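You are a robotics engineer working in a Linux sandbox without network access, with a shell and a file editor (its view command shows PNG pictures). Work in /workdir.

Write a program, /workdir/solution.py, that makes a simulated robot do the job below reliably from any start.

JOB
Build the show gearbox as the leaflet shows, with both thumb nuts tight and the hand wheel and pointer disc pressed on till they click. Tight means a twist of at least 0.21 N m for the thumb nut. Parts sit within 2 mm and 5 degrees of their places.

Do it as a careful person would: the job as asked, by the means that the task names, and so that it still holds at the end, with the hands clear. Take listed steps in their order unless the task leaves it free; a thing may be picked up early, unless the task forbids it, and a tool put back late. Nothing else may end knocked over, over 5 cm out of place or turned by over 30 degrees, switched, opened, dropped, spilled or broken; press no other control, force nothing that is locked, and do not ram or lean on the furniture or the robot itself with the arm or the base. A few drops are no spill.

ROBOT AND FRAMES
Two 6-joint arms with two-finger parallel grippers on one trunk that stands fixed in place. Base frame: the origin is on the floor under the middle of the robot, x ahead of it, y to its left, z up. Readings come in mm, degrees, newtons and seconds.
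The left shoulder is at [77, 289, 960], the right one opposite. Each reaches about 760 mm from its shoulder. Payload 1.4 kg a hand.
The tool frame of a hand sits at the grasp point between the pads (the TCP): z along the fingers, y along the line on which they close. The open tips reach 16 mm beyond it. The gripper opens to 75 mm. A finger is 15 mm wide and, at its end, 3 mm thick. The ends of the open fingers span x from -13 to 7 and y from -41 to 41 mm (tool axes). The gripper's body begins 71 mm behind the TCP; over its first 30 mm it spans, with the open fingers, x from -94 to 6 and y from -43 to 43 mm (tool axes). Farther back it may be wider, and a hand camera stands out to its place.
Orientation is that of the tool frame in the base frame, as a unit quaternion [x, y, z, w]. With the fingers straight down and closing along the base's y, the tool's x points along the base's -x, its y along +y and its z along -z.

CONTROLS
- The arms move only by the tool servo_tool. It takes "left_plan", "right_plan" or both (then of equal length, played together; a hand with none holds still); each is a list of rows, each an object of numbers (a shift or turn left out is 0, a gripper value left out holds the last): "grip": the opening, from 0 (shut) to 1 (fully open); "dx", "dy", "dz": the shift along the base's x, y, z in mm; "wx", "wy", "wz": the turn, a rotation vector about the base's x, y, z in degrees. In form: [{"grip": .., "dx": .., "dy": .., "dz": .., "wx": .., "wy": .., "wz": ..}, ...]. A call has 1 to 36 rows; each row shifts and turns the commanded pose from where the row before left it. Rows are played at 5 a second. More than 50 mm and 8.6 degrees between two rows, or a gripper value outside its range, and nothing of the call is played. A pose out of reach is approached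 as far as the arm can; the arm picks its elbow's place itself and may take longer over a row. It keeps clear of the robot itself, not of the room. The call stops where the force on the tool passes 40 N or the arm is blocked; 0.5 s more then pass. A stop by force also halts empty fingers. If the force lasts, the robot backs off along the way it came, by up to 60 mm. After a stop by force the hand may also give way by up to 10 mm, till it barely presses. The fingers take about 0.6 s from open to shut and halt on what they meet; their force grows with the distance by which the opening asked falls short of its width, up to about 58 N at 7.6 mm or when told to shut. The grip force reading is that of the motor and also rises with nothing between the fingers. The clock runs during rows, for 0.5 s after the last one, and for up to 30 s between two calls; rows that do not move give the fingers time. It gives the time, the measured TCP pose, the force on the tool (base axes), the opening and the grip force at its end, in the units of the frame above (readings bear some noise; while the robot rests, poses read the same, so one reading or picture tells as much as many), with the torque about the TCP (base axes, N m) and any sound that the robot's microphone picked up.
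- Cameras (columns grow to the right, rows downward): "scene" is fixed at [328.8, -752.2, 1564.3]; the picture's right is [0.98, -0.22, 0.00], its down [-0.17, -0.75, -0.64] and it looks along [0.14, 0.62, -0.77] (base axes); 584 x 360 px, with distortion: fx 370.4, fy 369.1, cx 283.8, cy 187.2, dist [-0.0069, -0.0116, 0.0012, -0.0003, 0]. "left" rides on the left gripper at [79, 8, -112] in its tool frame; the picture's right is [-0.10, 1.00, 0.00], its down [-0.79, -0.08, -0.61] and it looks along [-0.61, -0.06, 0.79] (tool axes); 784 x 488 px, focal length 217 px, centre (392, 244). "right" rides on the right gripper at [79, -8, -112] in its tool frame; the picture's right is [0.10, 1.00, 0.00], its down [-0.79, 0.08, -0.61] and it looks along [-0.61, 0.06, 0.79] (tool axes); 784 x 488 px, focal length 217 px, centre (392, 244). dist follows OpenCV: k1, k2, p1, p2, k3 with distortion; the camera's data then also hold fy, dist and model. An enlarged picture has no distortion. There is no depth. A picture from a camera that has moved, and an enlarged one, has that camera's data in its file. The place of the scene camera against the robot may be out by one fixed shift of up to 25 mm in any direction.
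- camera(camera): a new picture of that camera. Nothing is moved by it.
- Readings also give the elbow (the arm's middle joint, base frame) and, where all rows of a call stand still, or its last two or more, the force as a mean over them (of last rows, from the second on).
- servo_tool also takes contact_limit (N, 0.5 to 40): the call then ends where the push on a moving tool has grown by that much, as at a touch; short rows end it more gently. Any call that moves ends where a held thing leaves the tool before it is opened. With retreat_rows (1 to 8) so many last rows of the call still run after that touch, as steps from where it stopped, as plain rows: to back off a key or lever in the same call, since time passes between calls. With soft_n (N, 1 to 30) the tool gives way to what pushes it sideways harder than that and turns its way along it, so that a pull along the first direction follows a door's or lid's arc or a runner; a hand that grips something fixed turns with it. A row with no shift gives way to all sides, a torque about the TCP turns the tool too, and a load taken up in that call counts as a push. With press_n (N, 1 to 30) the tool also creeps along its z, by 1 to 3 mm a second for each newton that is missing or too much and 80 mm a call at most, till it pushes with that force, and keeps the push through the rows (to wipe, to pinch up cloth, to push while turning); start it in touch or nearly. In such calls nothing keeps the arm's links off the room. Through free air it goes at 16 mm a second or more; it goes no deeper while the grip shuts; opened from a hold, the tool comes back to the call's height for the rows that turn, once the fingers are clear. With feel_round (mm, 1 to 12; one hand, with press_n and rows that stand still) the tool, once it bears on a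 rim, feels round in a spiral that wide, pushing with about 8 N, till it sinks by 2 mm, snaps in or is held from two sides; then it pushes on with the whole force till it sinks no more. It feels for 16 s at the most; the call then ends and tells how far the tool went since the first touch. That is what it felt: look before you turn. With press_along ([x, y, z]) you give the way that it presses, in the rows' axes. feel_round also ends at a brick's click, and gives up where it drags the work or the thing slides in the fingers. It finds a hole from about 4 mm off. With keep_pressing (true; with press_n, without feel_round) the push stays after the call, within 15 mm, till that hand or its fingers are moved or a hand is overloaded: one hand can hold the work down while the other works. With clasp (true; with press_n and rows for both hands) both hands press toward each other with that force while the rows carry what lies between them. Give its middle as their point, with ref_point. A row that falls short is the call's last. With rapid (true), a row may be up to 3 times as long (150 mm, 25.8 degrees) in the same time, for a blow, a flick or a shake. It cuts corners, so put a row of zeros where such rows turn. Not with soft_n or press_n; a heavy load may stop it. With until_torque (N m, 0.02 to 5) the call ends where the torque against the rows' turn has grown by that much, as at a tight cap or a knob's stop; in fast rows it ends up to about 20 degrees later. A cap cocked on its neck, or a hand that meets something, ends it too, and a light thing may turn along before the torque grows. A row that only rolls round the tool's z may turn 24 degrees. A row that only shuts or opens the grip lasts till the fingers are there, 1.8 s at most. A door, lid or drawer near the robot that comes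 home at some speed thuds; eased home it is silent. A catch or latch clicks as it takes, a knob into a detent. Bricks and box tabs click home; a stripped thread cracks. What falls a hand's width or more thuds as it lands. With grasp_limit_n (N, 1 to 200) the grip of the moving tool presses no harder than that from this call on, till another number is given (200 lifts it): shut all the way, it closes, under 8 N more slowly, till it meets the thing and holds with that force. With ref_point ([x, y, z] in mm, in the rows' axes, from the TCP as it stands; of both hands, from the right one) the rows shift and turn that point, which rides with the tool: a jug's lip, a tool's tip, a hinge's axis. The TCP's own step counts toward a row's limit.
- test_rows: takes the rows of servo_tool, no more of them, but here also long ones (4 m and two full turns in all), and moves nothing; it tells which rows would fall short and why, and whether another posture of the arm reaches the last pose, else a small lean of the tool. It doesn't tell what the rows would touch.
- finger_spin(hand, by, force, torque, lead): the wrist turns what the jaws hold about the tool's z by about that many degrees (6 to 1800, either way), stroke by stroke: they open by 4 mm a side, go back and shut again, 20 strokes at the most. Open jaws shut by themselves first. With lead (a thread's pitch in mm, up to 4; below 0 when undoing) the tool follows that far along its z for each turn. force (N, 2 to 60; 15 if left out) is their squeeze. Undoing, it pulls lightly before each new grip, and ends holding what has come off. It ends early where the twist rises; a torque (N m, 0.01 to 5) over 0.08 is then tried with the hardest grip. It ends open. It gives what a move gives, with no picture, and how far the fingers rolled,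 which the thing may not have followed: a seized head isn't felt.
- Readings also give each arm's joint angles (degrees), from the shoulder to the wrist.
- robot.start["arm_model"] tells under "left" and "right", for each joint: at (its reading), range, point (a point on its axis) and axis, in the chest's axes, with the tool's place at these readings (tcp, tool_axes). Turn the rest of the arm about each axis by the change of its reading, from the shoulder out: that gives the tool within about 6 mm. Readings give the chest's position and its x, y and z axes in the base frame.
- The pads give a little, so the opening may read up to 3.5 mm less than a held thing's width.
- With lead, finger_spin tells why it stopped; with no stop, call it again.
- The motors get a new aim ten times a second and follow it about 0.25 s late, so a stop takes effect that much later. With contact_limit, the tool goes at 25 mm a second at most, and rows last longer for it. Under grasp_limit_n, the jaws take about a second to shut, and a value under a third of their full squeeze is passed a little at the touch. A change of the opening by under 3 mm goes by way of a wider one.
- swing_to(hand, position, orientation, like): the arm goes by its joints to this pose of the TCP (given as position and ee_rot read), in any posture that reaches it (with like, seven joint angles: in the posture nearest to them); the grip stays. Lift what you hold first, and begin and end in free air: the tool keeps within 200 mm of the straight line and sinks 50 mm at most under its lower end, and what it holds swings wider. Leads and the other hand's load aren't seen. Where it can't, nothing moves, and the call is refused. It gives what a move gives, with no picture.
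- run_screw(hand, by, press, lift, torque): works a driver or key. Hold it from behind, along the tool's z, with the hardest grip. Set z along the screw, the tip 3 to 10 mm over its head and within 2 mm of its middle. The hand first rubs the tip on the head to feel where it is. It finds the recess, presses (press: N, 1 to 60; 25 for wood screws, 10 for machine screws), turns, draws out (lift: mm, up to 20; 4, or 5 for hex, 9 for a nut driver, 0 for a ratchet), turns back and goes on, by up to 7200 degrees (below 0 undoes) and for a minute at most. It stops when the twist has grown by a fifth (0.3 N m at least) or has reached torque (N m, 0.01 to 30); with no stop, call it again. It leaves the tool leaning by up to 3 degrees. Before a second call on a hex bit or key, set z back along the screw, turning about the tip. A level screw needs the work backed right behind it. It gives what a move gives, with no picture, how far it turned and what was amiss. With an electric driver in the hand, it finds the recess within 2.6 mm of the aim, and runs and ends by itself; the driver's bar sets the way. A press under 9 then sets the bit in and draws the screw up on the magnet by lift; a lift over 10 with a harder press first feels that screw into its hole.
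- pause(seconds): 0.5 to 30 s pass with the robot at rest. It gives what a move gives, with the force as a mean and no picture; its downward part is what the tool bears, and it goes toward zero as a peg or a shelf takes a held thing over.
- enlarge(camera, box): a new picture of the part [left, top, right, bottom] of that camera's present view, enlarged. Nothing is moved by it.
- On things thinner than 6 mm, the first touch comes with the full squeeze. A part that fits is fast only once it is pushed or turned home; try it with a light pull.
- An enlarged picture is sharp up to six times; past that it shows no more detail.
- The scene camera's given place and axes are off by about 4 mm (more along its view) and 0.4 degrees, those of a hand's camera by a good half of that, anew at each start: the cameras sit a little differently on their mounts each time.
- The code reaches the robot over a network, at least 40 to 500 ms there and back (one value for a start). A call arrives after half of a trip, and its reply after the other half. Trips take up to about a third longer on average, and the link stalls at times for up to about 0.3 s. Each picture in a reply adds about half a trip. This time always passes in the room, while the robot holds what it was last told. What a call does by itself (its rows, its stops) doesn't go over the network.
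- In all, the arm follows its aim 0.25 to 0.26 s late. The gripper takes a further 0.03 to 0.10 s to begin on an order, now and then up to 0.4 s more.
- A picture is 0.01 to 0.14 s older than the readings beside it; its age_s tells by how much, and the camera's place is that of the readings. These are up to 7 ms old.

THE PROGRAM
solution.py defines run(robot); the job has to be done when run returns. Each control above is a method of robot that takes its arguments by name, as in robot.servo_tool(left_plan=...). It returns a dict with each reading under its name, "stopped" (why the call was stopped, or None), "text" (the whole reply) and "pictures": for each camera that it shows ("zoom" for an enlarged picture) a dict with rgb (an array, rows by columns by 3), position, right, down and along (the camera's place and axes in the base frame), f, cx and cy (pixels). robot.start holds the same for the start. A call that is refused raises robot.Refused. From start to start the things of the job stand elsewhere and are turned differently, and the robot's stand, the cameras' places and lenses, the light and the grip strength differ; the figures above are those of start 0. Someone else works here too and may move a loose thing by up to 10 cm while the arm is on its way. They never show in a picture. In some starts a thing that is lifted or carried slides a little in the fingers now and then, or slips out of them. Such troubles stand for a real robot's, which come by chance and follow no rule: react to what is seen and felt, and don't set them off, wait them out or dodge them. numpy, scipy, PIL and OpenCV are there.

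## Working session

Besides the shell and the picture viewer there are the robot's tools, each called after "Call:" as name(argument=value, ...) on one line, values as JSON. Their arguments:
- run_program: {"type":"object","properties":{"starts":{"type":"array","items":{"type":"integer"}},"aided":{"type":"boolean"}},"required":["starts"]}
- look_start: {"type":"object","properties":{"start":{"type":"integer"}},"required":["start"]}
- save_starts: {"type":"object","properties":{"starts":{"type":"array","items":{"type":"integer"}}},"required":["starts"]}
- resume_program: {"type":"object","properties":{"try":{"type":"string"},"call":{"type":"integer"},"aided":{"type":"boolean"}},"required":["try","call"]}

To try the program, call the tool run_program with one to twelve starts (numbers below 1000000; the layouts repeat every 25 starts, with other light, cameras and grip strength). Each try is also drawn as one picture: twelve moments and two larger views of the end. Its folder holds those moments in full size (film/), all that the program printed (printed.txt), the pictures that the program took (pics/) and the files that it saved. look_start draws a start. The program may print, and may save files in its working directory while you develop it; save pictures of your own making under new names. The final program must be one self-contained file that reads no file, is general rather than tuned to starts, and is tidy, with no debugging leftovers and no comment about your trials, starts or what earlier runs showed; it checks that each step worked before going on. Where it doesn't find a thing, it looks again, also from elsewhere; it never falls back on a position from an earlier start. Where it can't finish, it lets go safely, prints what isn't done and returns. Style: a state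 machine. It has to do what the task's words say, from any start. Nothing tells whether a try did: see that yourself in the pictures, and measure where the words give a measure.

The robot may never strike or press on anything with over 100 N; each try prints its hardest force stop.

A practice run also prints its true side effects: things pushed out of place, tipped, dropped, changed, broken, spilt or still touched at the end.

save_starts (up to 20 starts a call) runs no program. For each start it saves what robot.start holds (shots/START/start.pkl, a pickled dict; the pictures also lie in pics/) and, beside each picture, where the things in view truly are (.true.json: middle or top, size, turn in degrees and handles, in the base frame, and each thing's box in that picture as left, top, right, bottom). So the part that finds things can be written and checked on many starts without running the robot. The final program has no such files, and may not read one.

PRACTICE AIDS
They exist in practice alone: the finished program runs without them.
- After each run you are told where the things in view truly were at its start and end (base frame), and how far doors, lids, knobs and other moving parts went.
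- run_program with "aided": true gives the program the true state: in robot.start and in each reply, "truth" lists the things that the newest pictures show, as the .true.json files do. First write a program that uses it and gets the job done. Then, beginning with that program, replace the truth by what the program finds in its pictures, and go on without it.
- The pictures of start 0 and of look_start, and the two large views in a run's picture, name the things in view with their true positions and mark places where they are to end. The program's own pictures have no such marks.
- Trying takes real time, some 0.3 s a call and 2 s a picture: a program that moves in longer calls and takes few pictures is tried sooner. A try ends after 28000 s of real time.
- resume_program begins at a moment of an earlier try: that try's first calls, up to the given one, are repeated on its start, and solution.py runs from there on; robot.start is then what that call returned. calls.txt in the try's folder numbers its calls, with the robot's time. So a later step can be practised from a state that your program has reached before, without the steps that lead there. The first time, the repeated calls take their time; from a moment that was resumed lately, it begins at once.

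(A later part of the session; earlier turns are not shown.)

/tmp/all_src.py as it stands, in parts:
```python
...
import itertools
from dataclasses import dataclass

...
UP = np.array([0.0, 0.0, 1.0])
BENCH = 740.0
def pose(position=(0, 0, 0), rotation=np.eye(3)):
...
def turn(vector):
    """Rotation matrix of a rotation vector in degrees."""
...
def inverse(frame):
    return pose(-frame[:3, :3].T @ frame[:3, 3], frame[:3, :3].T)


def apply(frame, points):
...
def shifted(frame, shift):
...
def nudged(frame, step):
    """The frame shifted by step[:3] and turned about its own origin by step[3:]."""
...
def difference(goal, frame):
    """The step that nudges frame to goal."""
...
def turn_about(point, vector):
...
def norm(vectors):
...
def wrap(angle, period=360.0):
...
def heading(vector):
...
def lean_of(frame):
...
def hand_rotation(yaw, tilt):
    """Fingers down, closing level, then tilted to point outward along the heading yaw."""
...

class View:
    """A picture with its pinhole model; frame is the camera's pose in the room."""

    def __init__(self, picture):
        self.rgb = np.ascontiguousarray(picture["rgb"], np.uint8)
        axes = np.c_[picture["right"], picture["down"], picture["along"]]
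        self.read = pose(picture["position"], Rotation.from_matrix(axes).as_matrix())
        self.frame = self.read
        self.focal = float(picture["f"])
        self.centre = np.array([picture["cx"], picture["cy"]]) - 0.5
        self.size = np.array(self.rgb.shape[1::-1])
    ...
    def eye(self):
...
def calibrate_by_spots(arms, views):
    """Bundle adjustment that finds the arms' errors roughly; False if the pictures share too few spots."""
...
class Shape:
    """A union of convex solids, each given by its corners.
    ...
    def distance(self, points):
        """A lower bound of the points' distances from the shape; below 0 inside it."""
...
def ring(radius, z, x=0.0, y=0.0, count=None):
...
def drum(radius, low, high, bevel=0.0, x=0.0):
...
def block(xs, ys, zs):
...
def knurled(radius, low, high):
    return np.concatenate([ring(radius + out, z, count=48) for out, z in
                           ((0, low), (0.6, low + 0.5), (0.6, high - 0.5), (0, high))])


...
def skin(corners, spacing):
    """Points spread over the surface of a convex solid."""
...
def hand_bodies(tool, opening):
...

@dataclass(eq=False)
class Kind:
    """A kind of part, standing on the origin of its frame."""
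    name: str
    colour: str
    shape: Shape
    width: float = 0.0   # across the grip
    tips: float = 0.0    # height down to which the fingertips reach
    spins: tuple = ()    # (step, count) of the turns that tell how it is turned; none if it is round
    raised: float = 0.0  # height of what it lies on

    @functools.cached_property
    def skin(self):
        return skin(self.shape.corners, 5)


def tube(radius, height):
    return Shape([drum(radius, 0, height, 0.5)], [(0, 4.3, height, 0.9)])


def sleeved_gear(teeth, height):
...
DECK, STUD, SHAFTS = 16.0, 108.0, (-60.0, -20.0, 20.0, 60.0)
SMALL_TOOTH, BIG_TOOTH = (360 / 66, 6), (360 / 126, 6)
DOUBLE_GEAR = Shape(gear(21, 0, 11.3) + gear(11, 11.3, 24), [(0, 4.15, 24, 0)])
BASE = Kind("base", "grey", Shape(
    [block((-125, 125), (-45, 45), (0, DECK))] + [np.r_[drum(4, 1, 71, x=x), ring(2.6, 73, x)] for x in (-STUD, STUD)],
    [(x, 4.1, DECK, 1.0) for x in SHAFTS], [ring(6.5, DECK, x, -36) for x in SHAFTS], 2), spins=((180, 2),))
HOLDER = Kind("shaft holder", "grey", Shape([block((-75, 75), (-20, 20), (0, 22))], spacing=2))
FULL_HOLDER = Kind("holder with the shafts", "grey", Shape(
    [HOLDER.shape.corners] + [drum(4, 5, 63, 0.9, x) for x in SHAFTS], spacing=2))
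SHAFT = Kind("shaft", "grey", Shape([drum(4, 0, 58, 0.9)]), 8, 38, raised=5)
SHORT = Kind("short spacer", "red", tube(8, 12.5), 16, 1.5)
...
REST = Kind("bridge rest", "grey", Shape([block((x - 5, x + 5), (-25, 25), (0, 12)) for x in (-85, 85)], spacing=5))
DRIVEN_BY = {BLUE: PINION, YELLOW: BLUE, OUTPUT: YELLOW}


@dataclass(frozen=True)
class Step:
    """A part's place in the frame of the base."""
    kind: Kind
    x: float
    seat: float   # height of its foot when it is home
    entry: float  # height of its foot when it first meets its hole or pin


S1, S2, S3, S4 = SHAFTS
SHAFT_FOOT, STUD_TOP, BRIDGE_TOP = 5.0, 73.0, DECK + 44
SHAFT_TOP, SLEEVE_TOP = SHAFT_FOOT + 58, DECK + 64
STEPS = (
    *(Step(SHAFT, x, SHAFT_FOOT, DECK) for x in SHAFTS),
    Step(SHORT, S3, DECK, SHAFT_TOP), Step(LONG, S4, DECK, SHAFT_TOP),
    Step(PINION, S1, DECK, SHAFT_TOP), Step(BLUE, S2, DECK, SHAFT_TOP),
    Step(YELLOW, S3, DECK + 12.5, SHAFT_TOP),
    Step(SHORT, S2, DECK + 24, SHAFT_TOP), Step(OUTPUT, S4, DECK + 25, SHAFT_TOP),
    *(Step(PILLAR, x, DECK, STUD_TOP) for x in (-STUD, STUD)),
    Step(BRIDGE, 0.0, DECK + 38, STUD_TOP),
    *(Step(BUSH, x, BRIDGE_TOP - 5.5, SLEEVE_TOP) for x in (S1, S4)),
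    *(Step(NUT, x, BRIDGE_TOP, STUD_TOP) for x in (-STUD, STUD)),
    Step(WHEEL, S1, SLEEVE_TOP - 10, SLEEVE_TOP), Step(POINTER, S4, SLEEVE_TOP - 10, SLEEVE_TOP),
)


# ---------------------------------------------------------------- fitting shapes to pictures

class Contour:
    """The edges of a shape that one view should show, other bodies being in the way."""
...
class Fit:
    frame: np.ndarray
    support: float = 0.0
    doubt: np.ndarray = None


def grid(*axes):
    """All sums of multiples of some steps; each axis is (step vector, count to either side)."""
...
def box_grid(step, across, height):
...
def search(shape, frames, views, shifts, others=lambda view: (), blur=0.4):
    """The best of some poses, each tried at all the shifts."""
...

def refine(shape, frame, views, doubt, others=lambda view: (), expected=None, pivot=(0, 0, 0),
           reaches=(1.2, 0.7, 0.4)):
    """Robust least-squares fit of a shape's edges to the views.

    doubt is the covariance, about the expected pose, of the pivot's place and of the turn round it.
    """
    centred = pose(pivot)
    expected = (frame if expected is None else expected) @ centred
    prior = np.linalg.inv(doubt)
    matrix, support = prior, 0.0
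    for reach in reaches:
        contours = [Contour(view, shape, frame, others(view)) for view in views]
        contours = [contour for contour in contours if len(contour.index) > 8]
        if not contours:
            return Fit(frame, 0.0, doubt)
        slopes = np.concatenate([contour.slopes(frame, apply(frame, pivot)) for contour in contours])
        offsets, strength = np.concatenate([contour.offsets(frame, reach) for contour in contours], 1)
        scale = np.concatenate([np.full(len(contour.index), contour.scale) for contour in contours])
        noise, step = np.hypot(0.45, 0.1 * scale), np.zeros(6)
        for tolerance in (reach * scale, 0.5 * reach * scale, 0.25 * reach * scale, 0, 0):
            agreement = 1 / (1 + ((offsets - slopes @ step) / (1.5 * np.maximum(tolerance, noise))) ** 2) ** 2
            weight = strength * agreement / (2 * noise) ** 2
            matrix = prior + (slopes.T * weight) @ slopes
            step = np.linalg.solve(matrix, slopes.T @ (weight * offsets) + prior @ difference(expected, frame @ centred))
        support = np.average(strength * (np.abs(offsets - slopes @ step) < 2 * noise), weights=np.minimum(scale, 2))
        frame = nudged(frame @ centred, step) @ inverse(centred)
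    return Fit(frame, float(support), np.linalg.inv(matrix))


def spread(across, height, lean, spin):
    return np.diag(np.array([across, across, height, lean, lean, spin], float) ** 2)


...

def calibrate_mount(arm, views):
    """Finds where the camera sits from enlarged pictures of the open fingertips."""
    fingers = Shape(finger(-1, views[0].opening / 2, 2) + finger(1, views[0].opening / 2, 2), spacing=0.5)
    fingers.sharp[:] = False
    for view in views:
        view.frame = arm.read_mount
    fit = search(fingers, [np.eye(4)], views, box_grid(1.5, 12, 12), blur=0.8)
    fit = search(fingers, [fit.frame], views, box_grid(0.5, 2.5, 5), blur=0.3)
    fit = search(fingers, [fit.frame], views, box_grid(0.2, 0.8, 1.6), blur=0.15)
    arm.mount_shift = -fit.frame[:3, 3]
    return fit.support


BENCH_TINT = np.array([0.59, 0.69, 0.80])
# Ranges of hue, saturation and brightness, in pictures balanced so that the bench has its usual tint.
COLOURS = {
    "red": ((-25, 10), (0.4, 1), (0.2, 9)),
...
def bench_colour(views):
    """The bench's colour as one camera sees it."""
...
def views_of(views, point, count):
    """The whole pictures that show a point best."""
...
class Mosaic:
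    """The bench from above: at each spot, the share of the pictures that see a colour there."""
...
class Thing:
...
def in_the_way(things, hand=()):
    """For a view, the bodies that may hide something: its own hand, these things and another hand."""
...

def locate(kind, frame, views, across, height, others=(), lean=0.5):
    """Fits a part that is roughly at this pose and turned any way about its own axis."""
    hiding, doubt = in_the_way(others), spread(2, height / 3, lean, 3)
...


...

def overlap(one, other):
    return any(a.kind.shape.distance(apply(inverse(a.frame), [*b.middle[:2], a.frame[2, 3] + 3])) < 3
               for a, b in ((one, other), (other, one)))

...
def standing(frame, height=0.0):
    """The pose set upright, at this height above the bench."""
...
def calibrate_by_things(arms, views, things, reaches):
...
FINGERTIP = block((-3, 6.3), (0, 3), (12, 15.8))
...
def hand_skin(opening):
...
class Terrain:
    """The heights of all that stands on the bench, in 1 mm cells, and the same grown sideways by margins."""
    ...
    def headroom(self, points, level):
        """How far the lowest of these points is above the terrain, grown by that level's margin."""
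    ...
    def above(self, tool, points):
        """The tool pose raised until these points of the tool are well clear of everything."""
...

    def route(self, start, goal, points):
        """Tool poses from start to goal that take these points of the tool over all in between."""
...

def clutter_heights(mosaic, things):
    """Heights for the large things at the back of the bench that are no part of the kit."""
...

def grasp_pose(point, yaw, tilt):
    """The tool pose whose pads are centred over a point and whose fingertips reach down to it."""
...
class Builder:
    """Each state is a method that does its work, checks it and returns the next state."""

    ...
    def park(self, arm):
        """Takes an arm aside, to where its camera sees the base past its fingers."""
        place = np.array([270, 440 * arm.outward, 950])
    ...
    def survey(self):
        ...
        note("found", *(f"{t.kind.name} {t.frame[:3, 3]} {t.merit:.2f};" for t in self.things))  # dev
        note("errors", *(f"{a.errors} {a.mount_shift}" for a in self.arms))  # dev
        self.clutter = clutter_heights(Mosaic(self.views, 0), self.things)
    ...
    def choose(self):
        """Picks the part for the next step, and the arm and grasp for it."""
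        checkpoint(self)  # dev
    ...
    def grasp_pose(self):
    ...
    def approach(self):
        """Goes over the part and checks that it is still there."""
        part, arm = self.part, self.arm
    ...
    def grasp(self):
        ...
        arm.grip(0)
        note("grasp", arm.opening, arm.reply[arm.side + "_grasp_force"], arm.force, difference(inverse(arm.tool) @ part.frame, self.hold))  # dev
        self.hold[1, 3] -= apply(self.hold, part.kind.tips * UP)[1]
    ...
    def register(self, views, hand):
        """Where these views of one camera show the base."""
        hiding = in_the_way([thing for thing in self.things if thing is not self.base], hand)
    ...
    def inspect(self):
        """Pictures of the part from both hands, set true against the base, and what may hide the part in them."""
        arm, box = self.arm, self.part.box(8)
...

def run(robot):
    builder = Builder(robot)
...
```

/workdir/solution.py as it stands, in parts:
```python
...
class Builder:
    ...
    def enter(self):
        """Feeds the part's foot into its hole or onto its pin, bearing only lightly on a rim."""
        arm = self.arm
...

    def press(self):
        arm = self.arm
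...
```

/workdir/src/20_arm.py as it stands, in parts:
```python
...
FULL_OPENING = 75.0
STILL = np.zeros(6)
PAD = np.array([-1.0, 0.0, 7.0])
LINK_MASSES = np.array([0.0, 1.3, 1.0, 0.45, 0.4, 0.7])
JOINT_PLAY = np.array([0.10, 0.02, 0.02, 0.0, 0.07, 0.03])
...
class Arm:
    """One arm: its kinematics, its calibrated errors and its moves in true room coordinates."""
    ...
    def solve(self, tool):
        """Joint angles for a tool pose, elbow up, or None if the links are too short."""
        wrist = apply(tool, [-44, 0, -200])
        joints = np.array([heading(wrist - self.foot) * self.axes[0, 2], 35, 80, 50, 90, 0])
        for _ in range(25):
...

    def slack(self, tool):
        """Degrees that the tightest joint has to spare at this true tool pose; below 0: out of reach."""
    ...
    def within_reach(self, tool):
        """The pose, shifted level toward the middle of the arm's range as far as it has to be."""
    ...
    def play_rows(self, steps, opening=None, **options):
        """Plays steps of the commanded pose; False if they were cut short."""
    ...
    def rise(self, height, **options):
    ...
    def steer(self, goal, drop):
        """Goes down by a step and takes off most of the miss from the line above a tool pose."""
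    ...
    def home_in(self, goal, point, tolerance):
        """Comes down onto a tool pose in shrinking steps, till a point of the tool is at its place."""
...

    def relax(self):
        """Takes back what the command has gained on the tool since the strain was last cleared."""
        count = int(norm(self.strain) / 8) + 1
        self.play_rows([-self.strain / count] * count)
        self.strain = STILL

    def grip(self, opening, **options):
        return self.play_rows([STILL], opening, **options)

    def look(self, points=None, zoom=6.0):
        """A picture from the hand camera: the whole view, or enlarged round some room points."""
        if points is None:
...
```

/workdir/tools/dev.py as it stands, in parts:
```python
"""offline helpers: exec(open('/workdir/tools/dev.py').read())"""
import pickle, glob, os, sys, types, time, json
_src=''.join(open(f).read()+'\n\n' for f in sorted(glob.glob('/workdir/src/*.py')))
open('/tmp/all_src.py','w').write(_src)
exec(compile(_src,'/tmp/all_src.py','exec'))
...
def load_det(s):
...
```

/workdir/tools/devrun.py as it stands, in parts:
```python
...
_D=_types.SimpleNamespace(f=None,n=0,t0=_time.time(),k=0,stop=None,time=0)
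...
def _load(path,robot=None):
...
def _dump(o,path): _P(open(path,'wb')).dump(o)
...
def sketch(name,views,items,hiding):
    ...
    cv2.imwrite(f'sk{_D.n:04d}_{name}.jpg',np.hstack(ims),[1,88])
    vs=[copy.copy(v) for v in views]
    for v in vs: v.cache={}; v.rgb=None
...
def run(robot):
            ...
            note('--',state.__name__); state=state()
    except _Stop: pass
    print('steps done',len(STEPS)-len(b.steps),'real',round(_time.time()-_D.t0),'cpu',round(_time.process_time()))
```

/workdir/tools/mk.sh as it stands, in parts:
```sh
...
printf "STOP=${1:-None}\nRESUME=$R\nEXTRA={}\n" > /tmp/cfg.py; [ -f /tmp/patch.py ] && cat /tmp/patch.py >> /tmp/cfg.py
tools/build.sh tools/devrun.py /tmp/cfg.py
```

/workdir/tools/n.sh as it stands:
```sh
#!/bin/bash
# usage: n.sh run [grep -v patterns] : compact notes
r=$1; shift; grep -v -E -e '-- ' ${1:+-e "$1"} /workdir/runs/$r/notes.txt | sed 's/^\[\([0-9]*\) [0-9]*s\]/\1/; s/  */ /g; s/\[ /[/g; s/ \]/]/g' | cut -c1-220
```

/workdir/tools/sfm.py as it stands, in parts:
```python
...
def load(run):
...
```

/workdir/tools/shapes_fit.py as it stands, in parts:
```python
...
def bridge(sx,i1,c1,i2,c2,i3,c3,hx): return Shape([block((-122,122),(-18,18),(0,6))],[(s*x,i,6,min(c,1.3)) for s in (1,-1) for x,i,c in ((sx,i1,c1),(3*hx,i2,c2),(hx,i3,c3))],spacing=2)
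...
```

View /workdir/view/a.png

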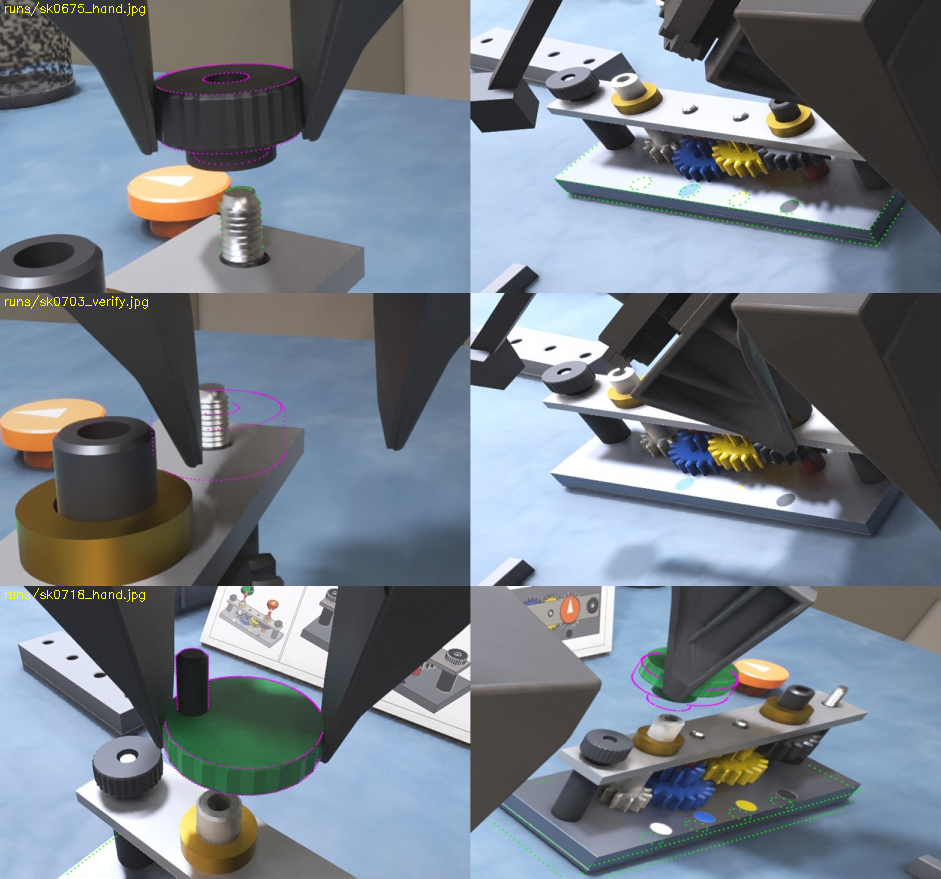

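```bash
cd /workdir; tools/n.sh 017_start2 | grep -E '^(675|70[3-9]|71[0-9]) ' | cut -c1-150; python3 - <<'E'
import cv2
I=cv2.imread('/workdir/runs/017_start2/sk0718_hand.jpg'); J=cv2.imread('/workdir/runs/017_start2/sk0675_hand.jpg')
import numpy as np
cv2.imwrite('/workdir/view/a.png',np.vstack([I[:,784:],np.hstack([J[:,:784],J[:,1568:]])]))
E
```

```text
675 register left [0.62 -0.94 0.5] [0.02 0.01 0.03] 0.63
675 register right [-0.64 -0.65 -0.77] [0.06 0.03 0.05] 0.54
675 in hand [2.12 -2.9 -0.11 -0.01 0.15 -0.08] 0.79 [0.39 0.53 0.14 0.18 0.19 3.72]
675 home [2.55 -0.95 3.8] [0.04 -0.31 0.14] [-0.35 0.49 0.07]
703 register left [5.39 -0.05 -0.81] [-0.02 -0.01 -0.31] 0.24
703 register right [5.31 -1.18 0.84] [0.07 0.03 0.34] 0.44
703 verify [-0.24 -0.13 -1.04 0.21 -0.12 -0.3] 0.15
703 === step 18
703 plan hand wheel [604.61 -217.58 739.75] right 20 [8.62 32.42] 2.77
706 hover [0.07 0.49 -0.05 0.2 0.33 1.24] 0.91
707 home [-1.55 -1.65 7.91] [-0.07 -0.15 0.09] [-0.41 -0.39 0.34]
708 home [0.86 -2.31 4.12] [-0.03 0.41 0.23] [-9.5 -0.3 0.2]
709 home [1.71 1.09 2.22] [0.01 0.39 -0.] [-6.2 -1.4 0.6]
710 home [-2.65 0.15 -3.27] [0.17 -0.49 0.13] [-4.5 -0.3 1.3]
711 home [-1.1 0.82 0.16] [0.21 -0.39 -0.21] [-7.9 -0.8 0.4]
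712 home [0. -0.18 -0.15] [0.02 0.4 -0.12] [-3.4 -0.5 0.1]
713 grasp 50.3 53.3 [0.55 0.54 -0.08] [1.03 -1.3 0.8 0.45 -0.01 -0.01]
714 lifted 50.3 [-7.7 -2.4 -0.6]
715 carried 50.3 [1.27 0.68 0.81] [2.37 2.83 92.71]
718 register right [-3.41 1.18 -0.14] [-0.03 0.08 0.46] 0.5
718 register left [-4.08 -0.26 -0.18] [-0.14 0.05 -0.14] 0.64
718 in hand [-0.06 0.25 -0.98 0.3 0.13 -0.36] 0.56 [0.07 0.07 0.06 0.12 0.09 0.57]
718 home [6.11 -1.9 9.92] [-0.51 0.41 -0.09] [1.27 0.68 0.81]
719 home [1.83 0.13 5.33] [-0.07 0.13 -0.2] [5.3 2.2 -0.1]
```

View /workdir/view/a.png

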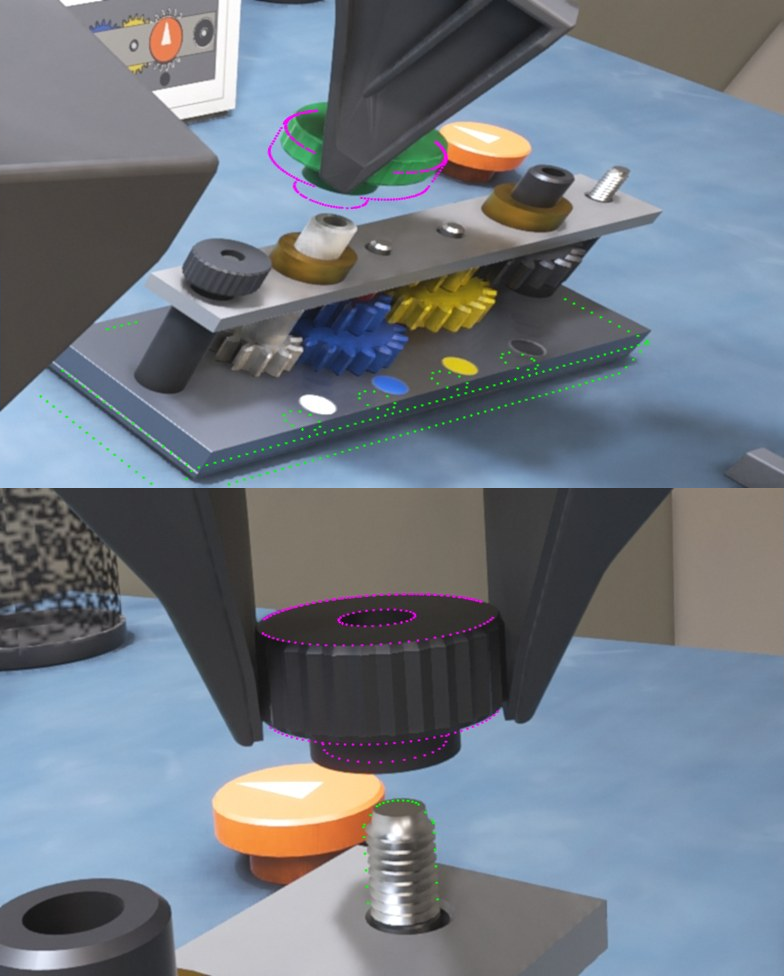

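```bash
cd /workdir; rm -f /tmp/patch.py; python3 - <<'E'
def sub(path,*pairs):
    s=open(path).read()
    for a,b in pairs:
        if isinstance(a,tuple):
            i=s.index(a[0]); j=s.index(a[1],i) if a[1] else len(s); s=s[:i]+b+s[j:]
        else:
            assert a in s,a; s=s.replace(a,b)
    open(path,'w').write(s)
open('tools/sub.py','w').write('''def sub(path,*pairs):
    path='/workdir/'+path; s=open(path).read()
    for a,b in pairs:
        if isinstance(a,tuple):
            i=s.index(a[0]); j=s.index(a[1],i) if a[1] else len(s); s=s[:i]+b+s[j:]
        else:
            assert a in s,a; s=s.replace(a,b)
    open(path,'w').write(s)
''')
sub('src/10_geometry.py',("    return pose(-frame[:3, :3].T @ frame[:3, 3], frame[:3, :3].T)","    return np.linalg.inv(frame)"),
('''

class View:''','''

def hand_angles(tool):
    """The yaw and tilt of a hand whose fingers close about level."""
    return heading(tool[:3, 1]) - 90, np.degrees(np.arctan2(-tool[2, 0], -tool[2, 2]))


class View:'''))
sub('src/40_shape.py',("((0, low), (0.6, low + 0.5), (0.6, high - 0.5), (0, high))","((0, low), (0.7, low + 0.6), (0.7, high - 0.6), (0, high))"))
sub('src/45_catalogue.py',
(('@dataclass(eq=False)\nclass Kind','    @functools'),'''@dataclass(eq=False)
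class Kind:
    """A kind of part, standing on the origin of its frame."""
    name: str
    colour: str
    shape: Shape
    width: float = 0.0   # across the grip
    tips: float = 0.0    # height down to which the fingertips reach
    spins: tuple = ()    # (step, count) of the turns that tell how it is turned; none if it is round
    leans: tuple = ()    # leans of its axis at which it rests when it has fallen over
    raised: float = 0.0  # height of the stand on which it is laid out

'''),
('''        return skin(self.shape.corners, 5)
''','''        return skin(self.shape.corners, 5)

    def resting(self, lean):
        """Its pose when it rests at this lean on the plane z = 0, with its middle over the origin."""
        rotation = turn([0, lean, 0])
        return pose(-np.r_[(rotation @ self.shape.middle)[:2], (self.shape.corners @ rotation[2]).min()], rotation)
'''),
(('SHAFT = Kind','DRIVEN_BY'),'''SHAFT = Kind("shaft", "grey", Shape([drum(4, 0, 58, 0.9)]), 8, 38, leans=(90,), raised=5)
SHORT = Kind("short spacer", "red", tube(8, 12.5), 16, 1.5, leans=(90,))
LONG = Kind("long spacer", "red", tube(8, 25), 16, 8, leans=(90,))
PINION = Kind("input pinion", "grey", sleeved_gear(11, 64), 16, 42, (SMALL_TOOTH,), (99,))
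BLUE = Kind("blue double gear", "blue", DOUBLE_GEAR, 31, 13, (BIG_TOOTH, (360 / 21, 21)), (134, 180))
YELLOW = Kind("yellow double gear", "yellow", DOUBLE_GEAR, 31, 13, (BIG_TOOTH, (360 / 21, 21)), (134, 180))
OUTPUT = Kind("output gear", "grey", sleeved_gear(21, 39), 16, 21, (BIG_TOOTH,), (127,))
PILLAR = Kind("pillar", "grey", tube(10, 38), 20, 20, leans=(90,))
BRIDGE = Kind("bridge plate", "grey", Shape(
    [block((-122, 122), (-18, 18), (0, 6))],
    [(side * x, radius, 6, 0.8) for side in (-1, 1) for x, radius in ((20, 4.5), (60, 11), (STUD, 4.5))],
    spacing=2), 36, -6, raised=12)
BUSH = Kind("bush", "brass", Shape([drum(14, 5.5, 13.5), drum(10.8, 0, 7, 0.8)], [(0, 8.3, 13.5, 0)]),
            28, 6.5, leans=(90, 180))
NUT = Kind("thumb nut", "grey", Shape([knurled(13.1, 4.5, 14.8), drum(9, 0, 4.5)], [(0, 4.3, 14.8, 0)],
                                      [ring(13.1, 14.8)]), 28, 3, leans=(90, 180))
WHEEL = Kind("hand wheel", "green", Shape([knurled(25.2, 10, 20), drum(12, 0, 10), drum(5, 17, 40, 1.0, 17)], [],
                                          [ring(25.2, 20)]), 52, 5, ((15, 24),))
POINTER = Kind("pointer disc", "orange", Shape([drum(21, 10, 19.5, 1.0), drum(12, 0, 10)]), 42, 5, leans=(49, 180))
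REST = Kind("bridge rest", "grey", Shape([block((x - 5, x + 5), (-25, 25), (0, 12)) for x in (-85, 85)]
                                         + [block((-80, 80), (-5, 5), (0, 3))], spacing=5))
REVERSIBLE = (SHAFT, SHORT, LONG, PILLAR)
'''),
(('@dataclass(frozen=True)',None),'''@dataclass(frozen=True)
class Step:
    """What is done with a part, and its place in the frame of the base."""
    action: str
    kind: Kind
    x: float
    seat: float   # height of its foot when it is home
    entry: float  # height of its foot when it first meets its hole or pin


S1, S2, S3, S4 = SHAFTS
SHAFT_FOOT, THREAD_TOP, STUD_TOP, THREAD_PITCH = 5.0, 67.3, 73.0, 1.25
SHAFT_TOP, BRIDGE_TOP, SLEEVE_TOP = SHAFT_FOOT + 58, DECK + 44, DECK + 64
STEPS = (
    *(Step("fit", SHAFT, x, SHAFT_FOOT, DECK) for x in SHAFTS),
    Step("fit", SHORT, S3, DECK, SHAFT_TOP), Step("fit", LONG, S4, DECK, SHAFT_TOP),
    Step("fit", PINION, S1, DECK, SHAFT_TOP), Step("fit", BLUE, S2, DECK, SHAFT_TOP),
    Step("fit", YELLOW, S3, DECK + 12.5, SHAFT_TOP),
    Step("fit", SHORT, S2, DECK + 24, SHAFT_TOP), Step("fit", OUTPUT, S4, DECK + 25, SHAFT_TOP),
    *(Step("fit", PILLAR, x, DECK, STUD_TOP) for x in (-STUD, STUD)),
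    Step("fit", BRIDGE, 0.0, DECK + 38, STUD_TOP),
    *(Step("fit", BUSH, x, BRIDGE_TOP - 5.5, SLEEVE_TOP) for x in (S1, S4)),
    *(Step(action, NUT, x, seat, STUD_TOP) for x in (-STUD, STUD)
      for action, seat in (("fit", THREAD_TOP), ("tighten", BRIDGE_TOP))),
    *(Step("press on", kind, x, SLEEVE_TOP - 10, SLEEVE_TOP) for kind, x in ((WHEEL, S1), (POINTER, S4))),
)
'''))
sub('src/50_fit.py',(('def refine(','def spread('),'''def view_doubt(view, shape, frame):
    """Covariance of a shift that one view alone may ask for; it tells distance only by the shape's size."""
    ray = apply(frame, shape.middle) - view.eye
    return np.eye(3) * (0.001 * norm(ray)) ** 2 + np.outer(ray, ray) * (0.25 / shape.ball[1]) ** 2


def refine(shape, frame, views, doubt, others=lambda view: (), expected=None, pivot=(0, 0, 0),
           reaches=(1.2, 0.7, 0.4)):
    """Robust least-squares fit of a shape's edges to the views.

    doubt is the covariance, about the expected pose, of the pivot's place and of the turn round it.
    """
    centred, slips, support = pose(pivot), np.zeros((len(views), 3)), 0.0
    expected = (frame if expected is None else expected) @ centred
    prior = np.linalg.inv(block_diag(doubt, *(view_doubt(view, shape, frame) for view in views)))
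    for reach in reaches:
        rows = []
        for view, slip, own in zip(views, slips, np.eye(len(views))):
            place = shifted(frame, slip)
            contour = Contour(view, shape, place, others(view))
            if len(contour.index) > 8:
                slopes = contour.slopes(place, apply(place, pivot))
                rows.append((np.c_[slopes, np.kron(own, slopes[:, :3])], *contour.offsets(place, reach),
                             np.full(len(slopes), contour.scale)))
        if not rows:
            return Fit(frame)
        slopes, offsets, strength, scale = map(np.concatenate, zip(*rows))
        noise, step = np.hypot(0.45, 0.1 * scale), np.zeros(len(prior))
        pull = prior @ np.r_[difference(expected, frame @ centred), -slips.ravel()]
        for tolerance in (reach * scale, 0.5 * reach * scale, 0.25 * reach * scale, 0, 0):
            agreement = 1 / (1 + ((offsets - slopes @ step) / (1.5 * np.maximum(tolerance, noise))) ** 2) ** 2
            weighted = slopes.T * (strength * agreement / (2 * noise) ** 2)
            step = np.linalg.solve(prior + weighted @ slopes, pull + weighted @ offsets)
        support = np.average(strength * (np.abs(offsets - slopes @ step) < 2 * noise), weights=np.minimum(scale, 2))
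        frame, slips = nudged(frame @ centred, step[:6]) @ inverse(centred), slips + step[6:].reshape(-1, 3)
    return Fit(frame, float(support))


'''),("    doubt: np.ndarray = None\n",""))
sub('src/55_find.py',(('def locate(','def overlap('),'''def locate(kind, frame, views, across, height, others=()):
    """Fits a part that rests roughly at this pose, turned any way about the vertical."""
    hiding, middle = in_the_way(others), kind.shape.middle
    shifts, blur, fallen = box_grid(1.3, across, height), 0.9, 20 < lean_of(frame) < 160
    for step, count in ((15, 24),) if fallen else kind.spins or ((0, 1),):
        frames = [turn_about(apply(frame, middle), step * k * UP) @ frame for k in range(count)]
        frame = search(kind.shape, frames, views, shifts, hiding, blur).frame
        fit = refine(kind.shape, frame, views, spread(2, max(height / 3, 0.4), 0.5, 3 + 5 * fallen), hiding,
                     pivot=middle, reaches=(2.5, 1.6, 1.0, 0.6, 0.4))
        frame, shifts, blur = fit.frame, np.zeros((1, 3)), 0.4
    return fit


def candidates(mosaic, kind, rest, count, known, height=1.3):
    """Things of one kind that the mosaic seems to show resting like this, where no known thing is."""
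    blobs = [(frame, score) for frame, score in mosaic.blobs(kind, rest)
             if not any(overlap(Thing(kind, frame), other) for other in known)]
    for frame, score in blobs[:14]:
        views = views_of(mosaic.views, frame[:3, 3], 6 if kind.shape.radius < 50 else 12)
        fit = locate(kind, frame, views, 10, height, known)
        if fit.support > 0.45:
            yield Thing(kind, fit.frame, fit.support + 0.4 * score)
        count -= fit.support > 0.72
        if not count:
            return


def best_of(things, wanted):
    """The likeliest things of the wanted kinds that don't stand in each other."""
    found, wanted = [], list(wanted)
    for thing in sorted(things, key=lambda thing: -thing.merit):
        note("  candidate", thing.kind.name, thing.middle, lean_of(thing.frame), thing.merit)  # dev
        if thing.kind in wanted and not any(overlap(thing, other) for other in found):
            wanted.remove(thing.kind)
            found.append(thing)
    return found


def find(mosaic, wanted, known, height=1.3):
    """Things of the wanted kinds that stand as they were laid out."""
    return best_of([thing for kind in dict.fromkeys(wanted) for thing in
                    candidates(mosaic, kind, pose(kind.raised * UP), wanted.count(kind), known, height)], wanted)


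def find_strays(mosaic, wanted, known):
    """Things of the wanted kinds that rest on the bench in any way."""
    things = []
    for kind in dict.fromkeys(wanted):
        rests = [kind.resting(lean) for lean in (0,) + kind.leans] + [pose(kind.raised * UP)] * (kind is BRIDGE)
        things += [thing for rest in rests for thing in candidates(mosaic, kind, rest, wanted.count(kind), known)]
    return best_of(things, wanted)


def support_for(thing, views, things):
    """How well whole pictures bear out that a thing is where it is thought to be."""
    hiding = in_the_way([other for other in things if other is not thing])
    return refine(thing.kind.shape, thing.frame, views_of(views, thing.middle, 8), spread(0.7, 0.4, 0.3, 2), hiding).support


'''),
('''    return any(a.kind.shape.distance(apply(inverse(a.frame), [*b.middle[:2], a.frame[2, 3] + 3])) < 3
               for a, b in ((one, other), (other, one)))''','''    """Whether, seen from above, the middle of either thing lies on the other."""
    plumb = np.arange(-30, 31, 3)[:, None] * UP
    return any(a.kind.shape.distance(apply(inverse(a.frame), b.middle + plumb)).min() < 3
               for a, b in ((one, other), (other, one)))'''))
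sub('src/60_plan.py',(('    def route(self','def clutter_heights'),'''    def route(self, arm, goal, points):
        """Tool poses up to the goal that take these points of the tool over all in between."""
        start = arm.tool
        swing = arm.yaw_at(goal) - arm.yaw_at(start)
        step = difference(turn_about(goal[:3, 3], -swing * UP) @ goal, start)
        count = int(max(norm(step[:2]) / 10, (abs(swing) + norm(step[3:])) / 4)) + 1
        poses = [nudged(nudged(start, share * step), np.r_[0, 0, 0, share * swing * UP])
                 for share in np.linspace(0, 1, count + 1)]
        needed = np.array([tool[2, 3] + 14 - self.headroom(apply(tool, points), -1) for tool in poses])
        needed = ndimage.maximum_filter1d(needed, 9)
        needed = np.minimum(np.maximum.accumulate(needed), np.maximum.accumulate(needed[::-1])[::-1])
        lifted = [shifted(tool, max(height - tool[2, 3], 0) * UP) for tool, height in zip(poses, needed)]
        return [arm.within_reach(tool) for tool in lifted[:-1:3] + [lifted[-1], goal]]

    def free_spots(self, radius):
        """Well spread spots of the bench before the robot that have this much room, the roomiest first."""
        room, spots = ndimage.distance_transform_edt(self.maps[0] == 0), []

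        def room_at(spot):
            return room[tuple(np.int32(spot[:2] - Mosaic.CORNER))]

        for spot in sorted(grid(([10, 0, 0], 10), ([0, 10, 0], 36)) + [380, 0, BENCH], key=room_at, reverse=True):
            if room_at(spot) > radius and all(norm(spot - other) > 90 for other in spots):
                spots.append(spot)
        return spots


'''),(('def grasp_pose(',None),'''def grasp_pose(kind, frame, yaw, tilt):
    """The tool pose whose pads are on a part's axis, the fingertips as far along it as its kind asks."""
    rotation = hand_rotation(yaw, tilt)
    axis, tips = frame[:3, 2], (FINGERTIP - PAD) @ rotation.T
    pad = apply(frame, kind.tips * UP) - (tips @ axis).min() * axis
    floor = BENCH if kind is BRIDGE else apply(frame, kind.shape.corners)[:, 2].min()
    pad[2] = max(pad[2], floor + 1 - tips[:, 2].min())
    return pose(pad - rotation @ PAD, rotation)


def grasps(kind, frame):
    """Pairs of a pose that the part may be said to have and hand headings that all hold it alike."""
    if kind is BRIDGE:
        return [(frame, heading(frame[:3, 0]) + np.array([0, 180]))]
    if lean_of(frame) < 10:
        return [(frame, np.arange(0, 360, 15))]
    frames = [frame] + [turn_about(apply(frame, kind.shape.middle), 180 * UP) @ frame] * (kind in REVERSIBLE)
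    return [(each, [heading(side * frame[:3, 2])]) for each in frames for side in (-1, 1)]


def spun(kind, frame, step):
    return [turn_about(apply(frame, kind.shape.middle), angle * UP) @ frame for angle in range(0, 360, step)]


@dataclass
class Plan:
    """One move of a part: the arm, the part's pose in its tool frame, and the poses between which it goes."""
    cost: float = np.inf
    arm: Arm = None
    hold: np.ndarray = None
    source: np.ndarray = None
    target: np.ndarray = None
    to_seat: bool = True

    def __lt__(self, other):
        return self.cost < other.cost


class Planner:
    """Finds the grasps for one part that keep best clear of other things and of the joints' limits."""

    TILTS = (12, 20, 4, 28, -5, 35, 42, -15, 48, -27, -35, -41)

    def __init__(self, arms, kind, terrain):
        self.arms, self.kind, self.terrain = arms, kind, terrain

    def cheapest(self, arm, tools, gap, rise, bound=np.inf):
        """The cost and the pose of the best of these for a hand open by a gap a side; None if all pass the bound."""
        def awkwardness(tool):
            yaw, tilt = hand_angles(tool)
            return (wrap(yaw - heading(tool[:3, 3] - arm.foot)) / 60) ** 2 + ((tilt - 12) / 20) ** 2

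        best, points = None, hand_skin(self.kind.width + 2 * gap)
        for tool in sorted(filter(arm.may_reach, tools), key=awkwardness):
            cost = awkwardness(tool)
            clearance = self.terrain.clearance(apply(tool, points)) if cost < bound else -1
            cost += 30 / (1 + clearance) ** 1.5 if clearance >= 0 else np.inf
            slack = min(arm.slack(tool), arm.slack(shifted(tool, rise * UP))) if cost < bound else -1
            if slack > 1 and cost + 12 / slack < bound:
                bound, best = cost + 12 / slack, tool
        return bound, best

    def delivery(self, arm, hold, targets, rise, bound=np.inf):
        cost, tool = self.cheapest(arm, [target @ inverse(hold) for target in targets], 3, rise, bound)
        return Plan() if tool is None else Plan(cost, arm, hold, target=tool @ hold)

    def move(self, source, targets, rise=50):
        """The best way to take the part in one go to any of the targets."""
        best = Plan()
        for tilt, arm, (frame, yaws) in itertools.product(self.TILTS, self.arms, grasps(self.kind, source)):
            cost, tool = self.cheapest(arm, [grasp_pose(self.kind, frame, yaw, tilt) for yaw in yaws], 6, 50, best.cost)
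            if tool is not None:
                plan = self.delivery(arm, inverse(tool) @ frame, targets, rise, best.cost - cost)
                best = min(best, replace(plan, cost=cost + plan.cost, source=frame))
        return best

    def stops(self, frame):
        """Lists of poses at free spots of the bench: upright, or leaning as the part does now."""
        for spot in self.terrain.free_spots(self.kind.shape.ball[1] + 8):
            yield spun(self.kind, pose(spot), 15)
            if lean_of(frame) > 10:
                foot = np.r_[apply(frame, self.kind.shape.middle)[:2], apply(frame, self.kind.shape.corners)[:, 2].min()]
                yield from ([each] for each in spun(self.kind, shifted(frame, spot - foot), 60))

    def toward(self, source, seats, rise):
        """The first move toward a seat: straight there, or to a stop on the bench if that is much easier."""
        best = self.move(source, seats, rise)
        for stops in self.stops(source) if best.cost > 12 + lean_of(source) / 6 else ():
            first = self.move(source, stops)
            if first.cost + 8 < best.cost:
                onward = self.move(first.target, seats, rise).cost
                if onward == np.inf and lean_of(first.target) > 10:
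                    onward = 10 + self.move(first.target, spun(self.kind, standing(first.target), 15)).cost
                best = min(best, replace(first, cost=first.cost + onward + 5, to_seat=False))
        return best

    def stroke(self, frame):
        """The arm and its tool poses, clockwise, for the longest easy turn of an upright part."""
        runs = []
        for tilt, arm in itertools.product(self.TILTS[:4], self.arms):
            tools = [grasp_pose(self.kind, frame, heading(frame[:3, 3] - arm.foot) + yaw, tilt)
                     for yaw in range(64, -65, -8)]
            gains = [(10 - self.cheapest(arm, [tool], 6, 40, 10)[0], tool) for tool in tools]
            for _, run in itertools.groupby(gains, key=lambda pair: pair[0] > 0):
                gain, poses = zip(*run)
                runs.append((sum(gain), arm, poses))
        gain, arm, poses = max(runs, key=lambda run: run[0])
        return arm, poses if gain > 0 else ()
'''))
sub('src/10_geometry.py',('from dataclasses import dataclass','from dataclasses import dataclass, replace'))
sub('src/20_arm.py',("        wrist = apply(tool, [-44, 0, -200])\n        joints = np.array([heading(wrist - self.foot)","        joints = np.array([heading(apply(tool, WRIST) - self.foot)"),
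("PAD = np.array([-1.0, 0.0, 7.0])\n","PAD, WRIST = np.array([-1.0, 0.0, 7.0]), np.array([-44.0, 0.0, -200.0])\n"),
('''    def slack(self''','''    def may_reach(self, tool):
        return norm((apply(tool, WRIST) - self.foot)[:2]) < 590

    def yaw_at(self, tool):
        """The hand's heading, counted so that the wrist can turn straight from one value to another."""
        ahead = heading(tool[:3, 3] - self.foot)
        return ahead + wrap(hand_angles(tool)[0] - ahead)

    def slack(self'''))
E
cat > src/70_machine.py <<'E'
# ---------------------------------------------------------------- the state machine

# Poses of the left hand from which the bench is surveyed: x, y, z, heading and tilt. The right hand mirrors them.
SURVEY = ((300, 470, 930, 20, 0), (430, 450, 895, 5, 18), (330, 400, 900, -45, 8), (480, 320, 915, -10, 15),
          (310, 290, 885, 5, 30), (260, 210, 930, -55, 0), (390, 170, 880, 20, 20), (560, 160, 920, -15, 35),
          (290, 80, 930, 0, 0), (390, 30, 870, -50, 32), (350, -30, 905, -15, 15), (530, -40, 890, -30, 42))
SURVEY_CHANGES = ((0, 0, 0, 0, 0), (0, 30, 10, -15, 3), (-10, -20, 0, 15, 3))
FINGERTIPS = block((-15, 12), (-47, 47), (-25, 24))
LANDMARKS = [BASE, BRIDGE, SHORT, SHORT, LONG, BUSH, BUSH, POINTER]
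SEEN = 0.45        # the share of a part's edges that pictures have to bear out
TIGHT = 0.35       # N m beyond the wrist's own friction
MOST_SETBACKS = 8  # in one step


class Builder:
    """Each state is a method that does its work, checks it and returns the next state."""

    def __init__(self, robot):
        self.arms = [Arm(robot, side) for side in ("left", "right")]
        self.arm, self.steps, self.things = self.arms[0], list(STEPS), []
        self.part = self.plan = self.hold = None
        self.clutter = np.zeros(2 * np.array(Mosaic.SIZE), np.uint8)
        self.surveys = self.setbacks = 0
        self.calibrated = self.fastened = False

    @property
    def step(self):
        return self.steps[0]

    @property
    def idle_arm(self):
        return self.arms[1 - self.arms.index(self.arm)]

    @property
    def others(self):
        return [thing for thing in self.things if thing is not self.part]

    @property
    def base(self):
        return self.known(BASE)

    def known(self, kind):
        return next((thing for thing in self.things if thing.kind is kind), None)

    def loose(self, kind):
        return [thing for thing in self.things if thing.kind is kind and not thing.placed]

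    def terrain(self):
        return Terrain(self.things if self.hold is None else self.others, self.clutter)

    def setback(self, trouble, state):
        print(f"{self.step.kind.name}: {trouble}")
        note("SETBACK", self.step.kind.name, trouble)  # dev
        self.setbacks += 1
        return state if self.setbacks <= MOST_SETBACKS else self.put_aside

    # Going places.

    def go_above(self, arm, tool, opening=None):
        """Takes a hand, with what it holds, over everything to a safe height above a pose."""
        terrain, points = self.terrain(), hand_skin(arm.opening)
        if opening is not None:
            points = np.r_[points, hand_skin(opening), hand_skin((opening + arm.opening) / 2)]
        if self.hold is not None and arm is self.arm:
            points = np.r_[points, apply(self.hold, self.part.kind.skin)]
        return arm.move(*terrain.route(arm, terrain.above(tool, points), points), stride=33, settle=2, opening=opening)

    def park(self, arm):
        """Takes an arm aside, to where its camera sees the base past its fingers."""
        place = np.array([270, 440 * arm.outward, 950])
        yaw = heading(self.base.middle - place) + 55 * arm.outward if self.base else 0
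        goal = pose(place, hand_rotation(yaw, 5))
        for _ in range(3):
            if norm(difference(goal, arm.tool)) > 25:
                self.go_above(arm, goal, 8)

    def withdraw(self):
        """Lifts the hand straight out from between things."""
        arm, points = self.arm, hand_skin(self.arm.opening)
        if self.hold is not None:
            points = np.r_[points, apply(self.hold, self.part.kind.skin)]
        arm.move(arm.within_reach(self.terrain().above(arm.tool, points)), stride=8, settle=2)

    def let_go(self):
        self.arm.relax()
        self.arm.grip(self.part.kind.width + 6)
        self.hold = None
        self.withdraw()

    # Finding the parts.

    def survey(self):
        """Photographs the bench with both hands and takes stock; the first time, it calibrates the arms too."""
        views, change = [], SURVEY_CHANGES[self.surveys % len(SURVEY_CHANGES)]
        self.surveys += 1
        self.park(self.arm)
        self.park(self.idle_arm)
        for arm in self.arms:
            own, fingertips = [], []
            for k, (x, y, z, yaw, tilt) in enumerate(np.add(SURVEY, change)):
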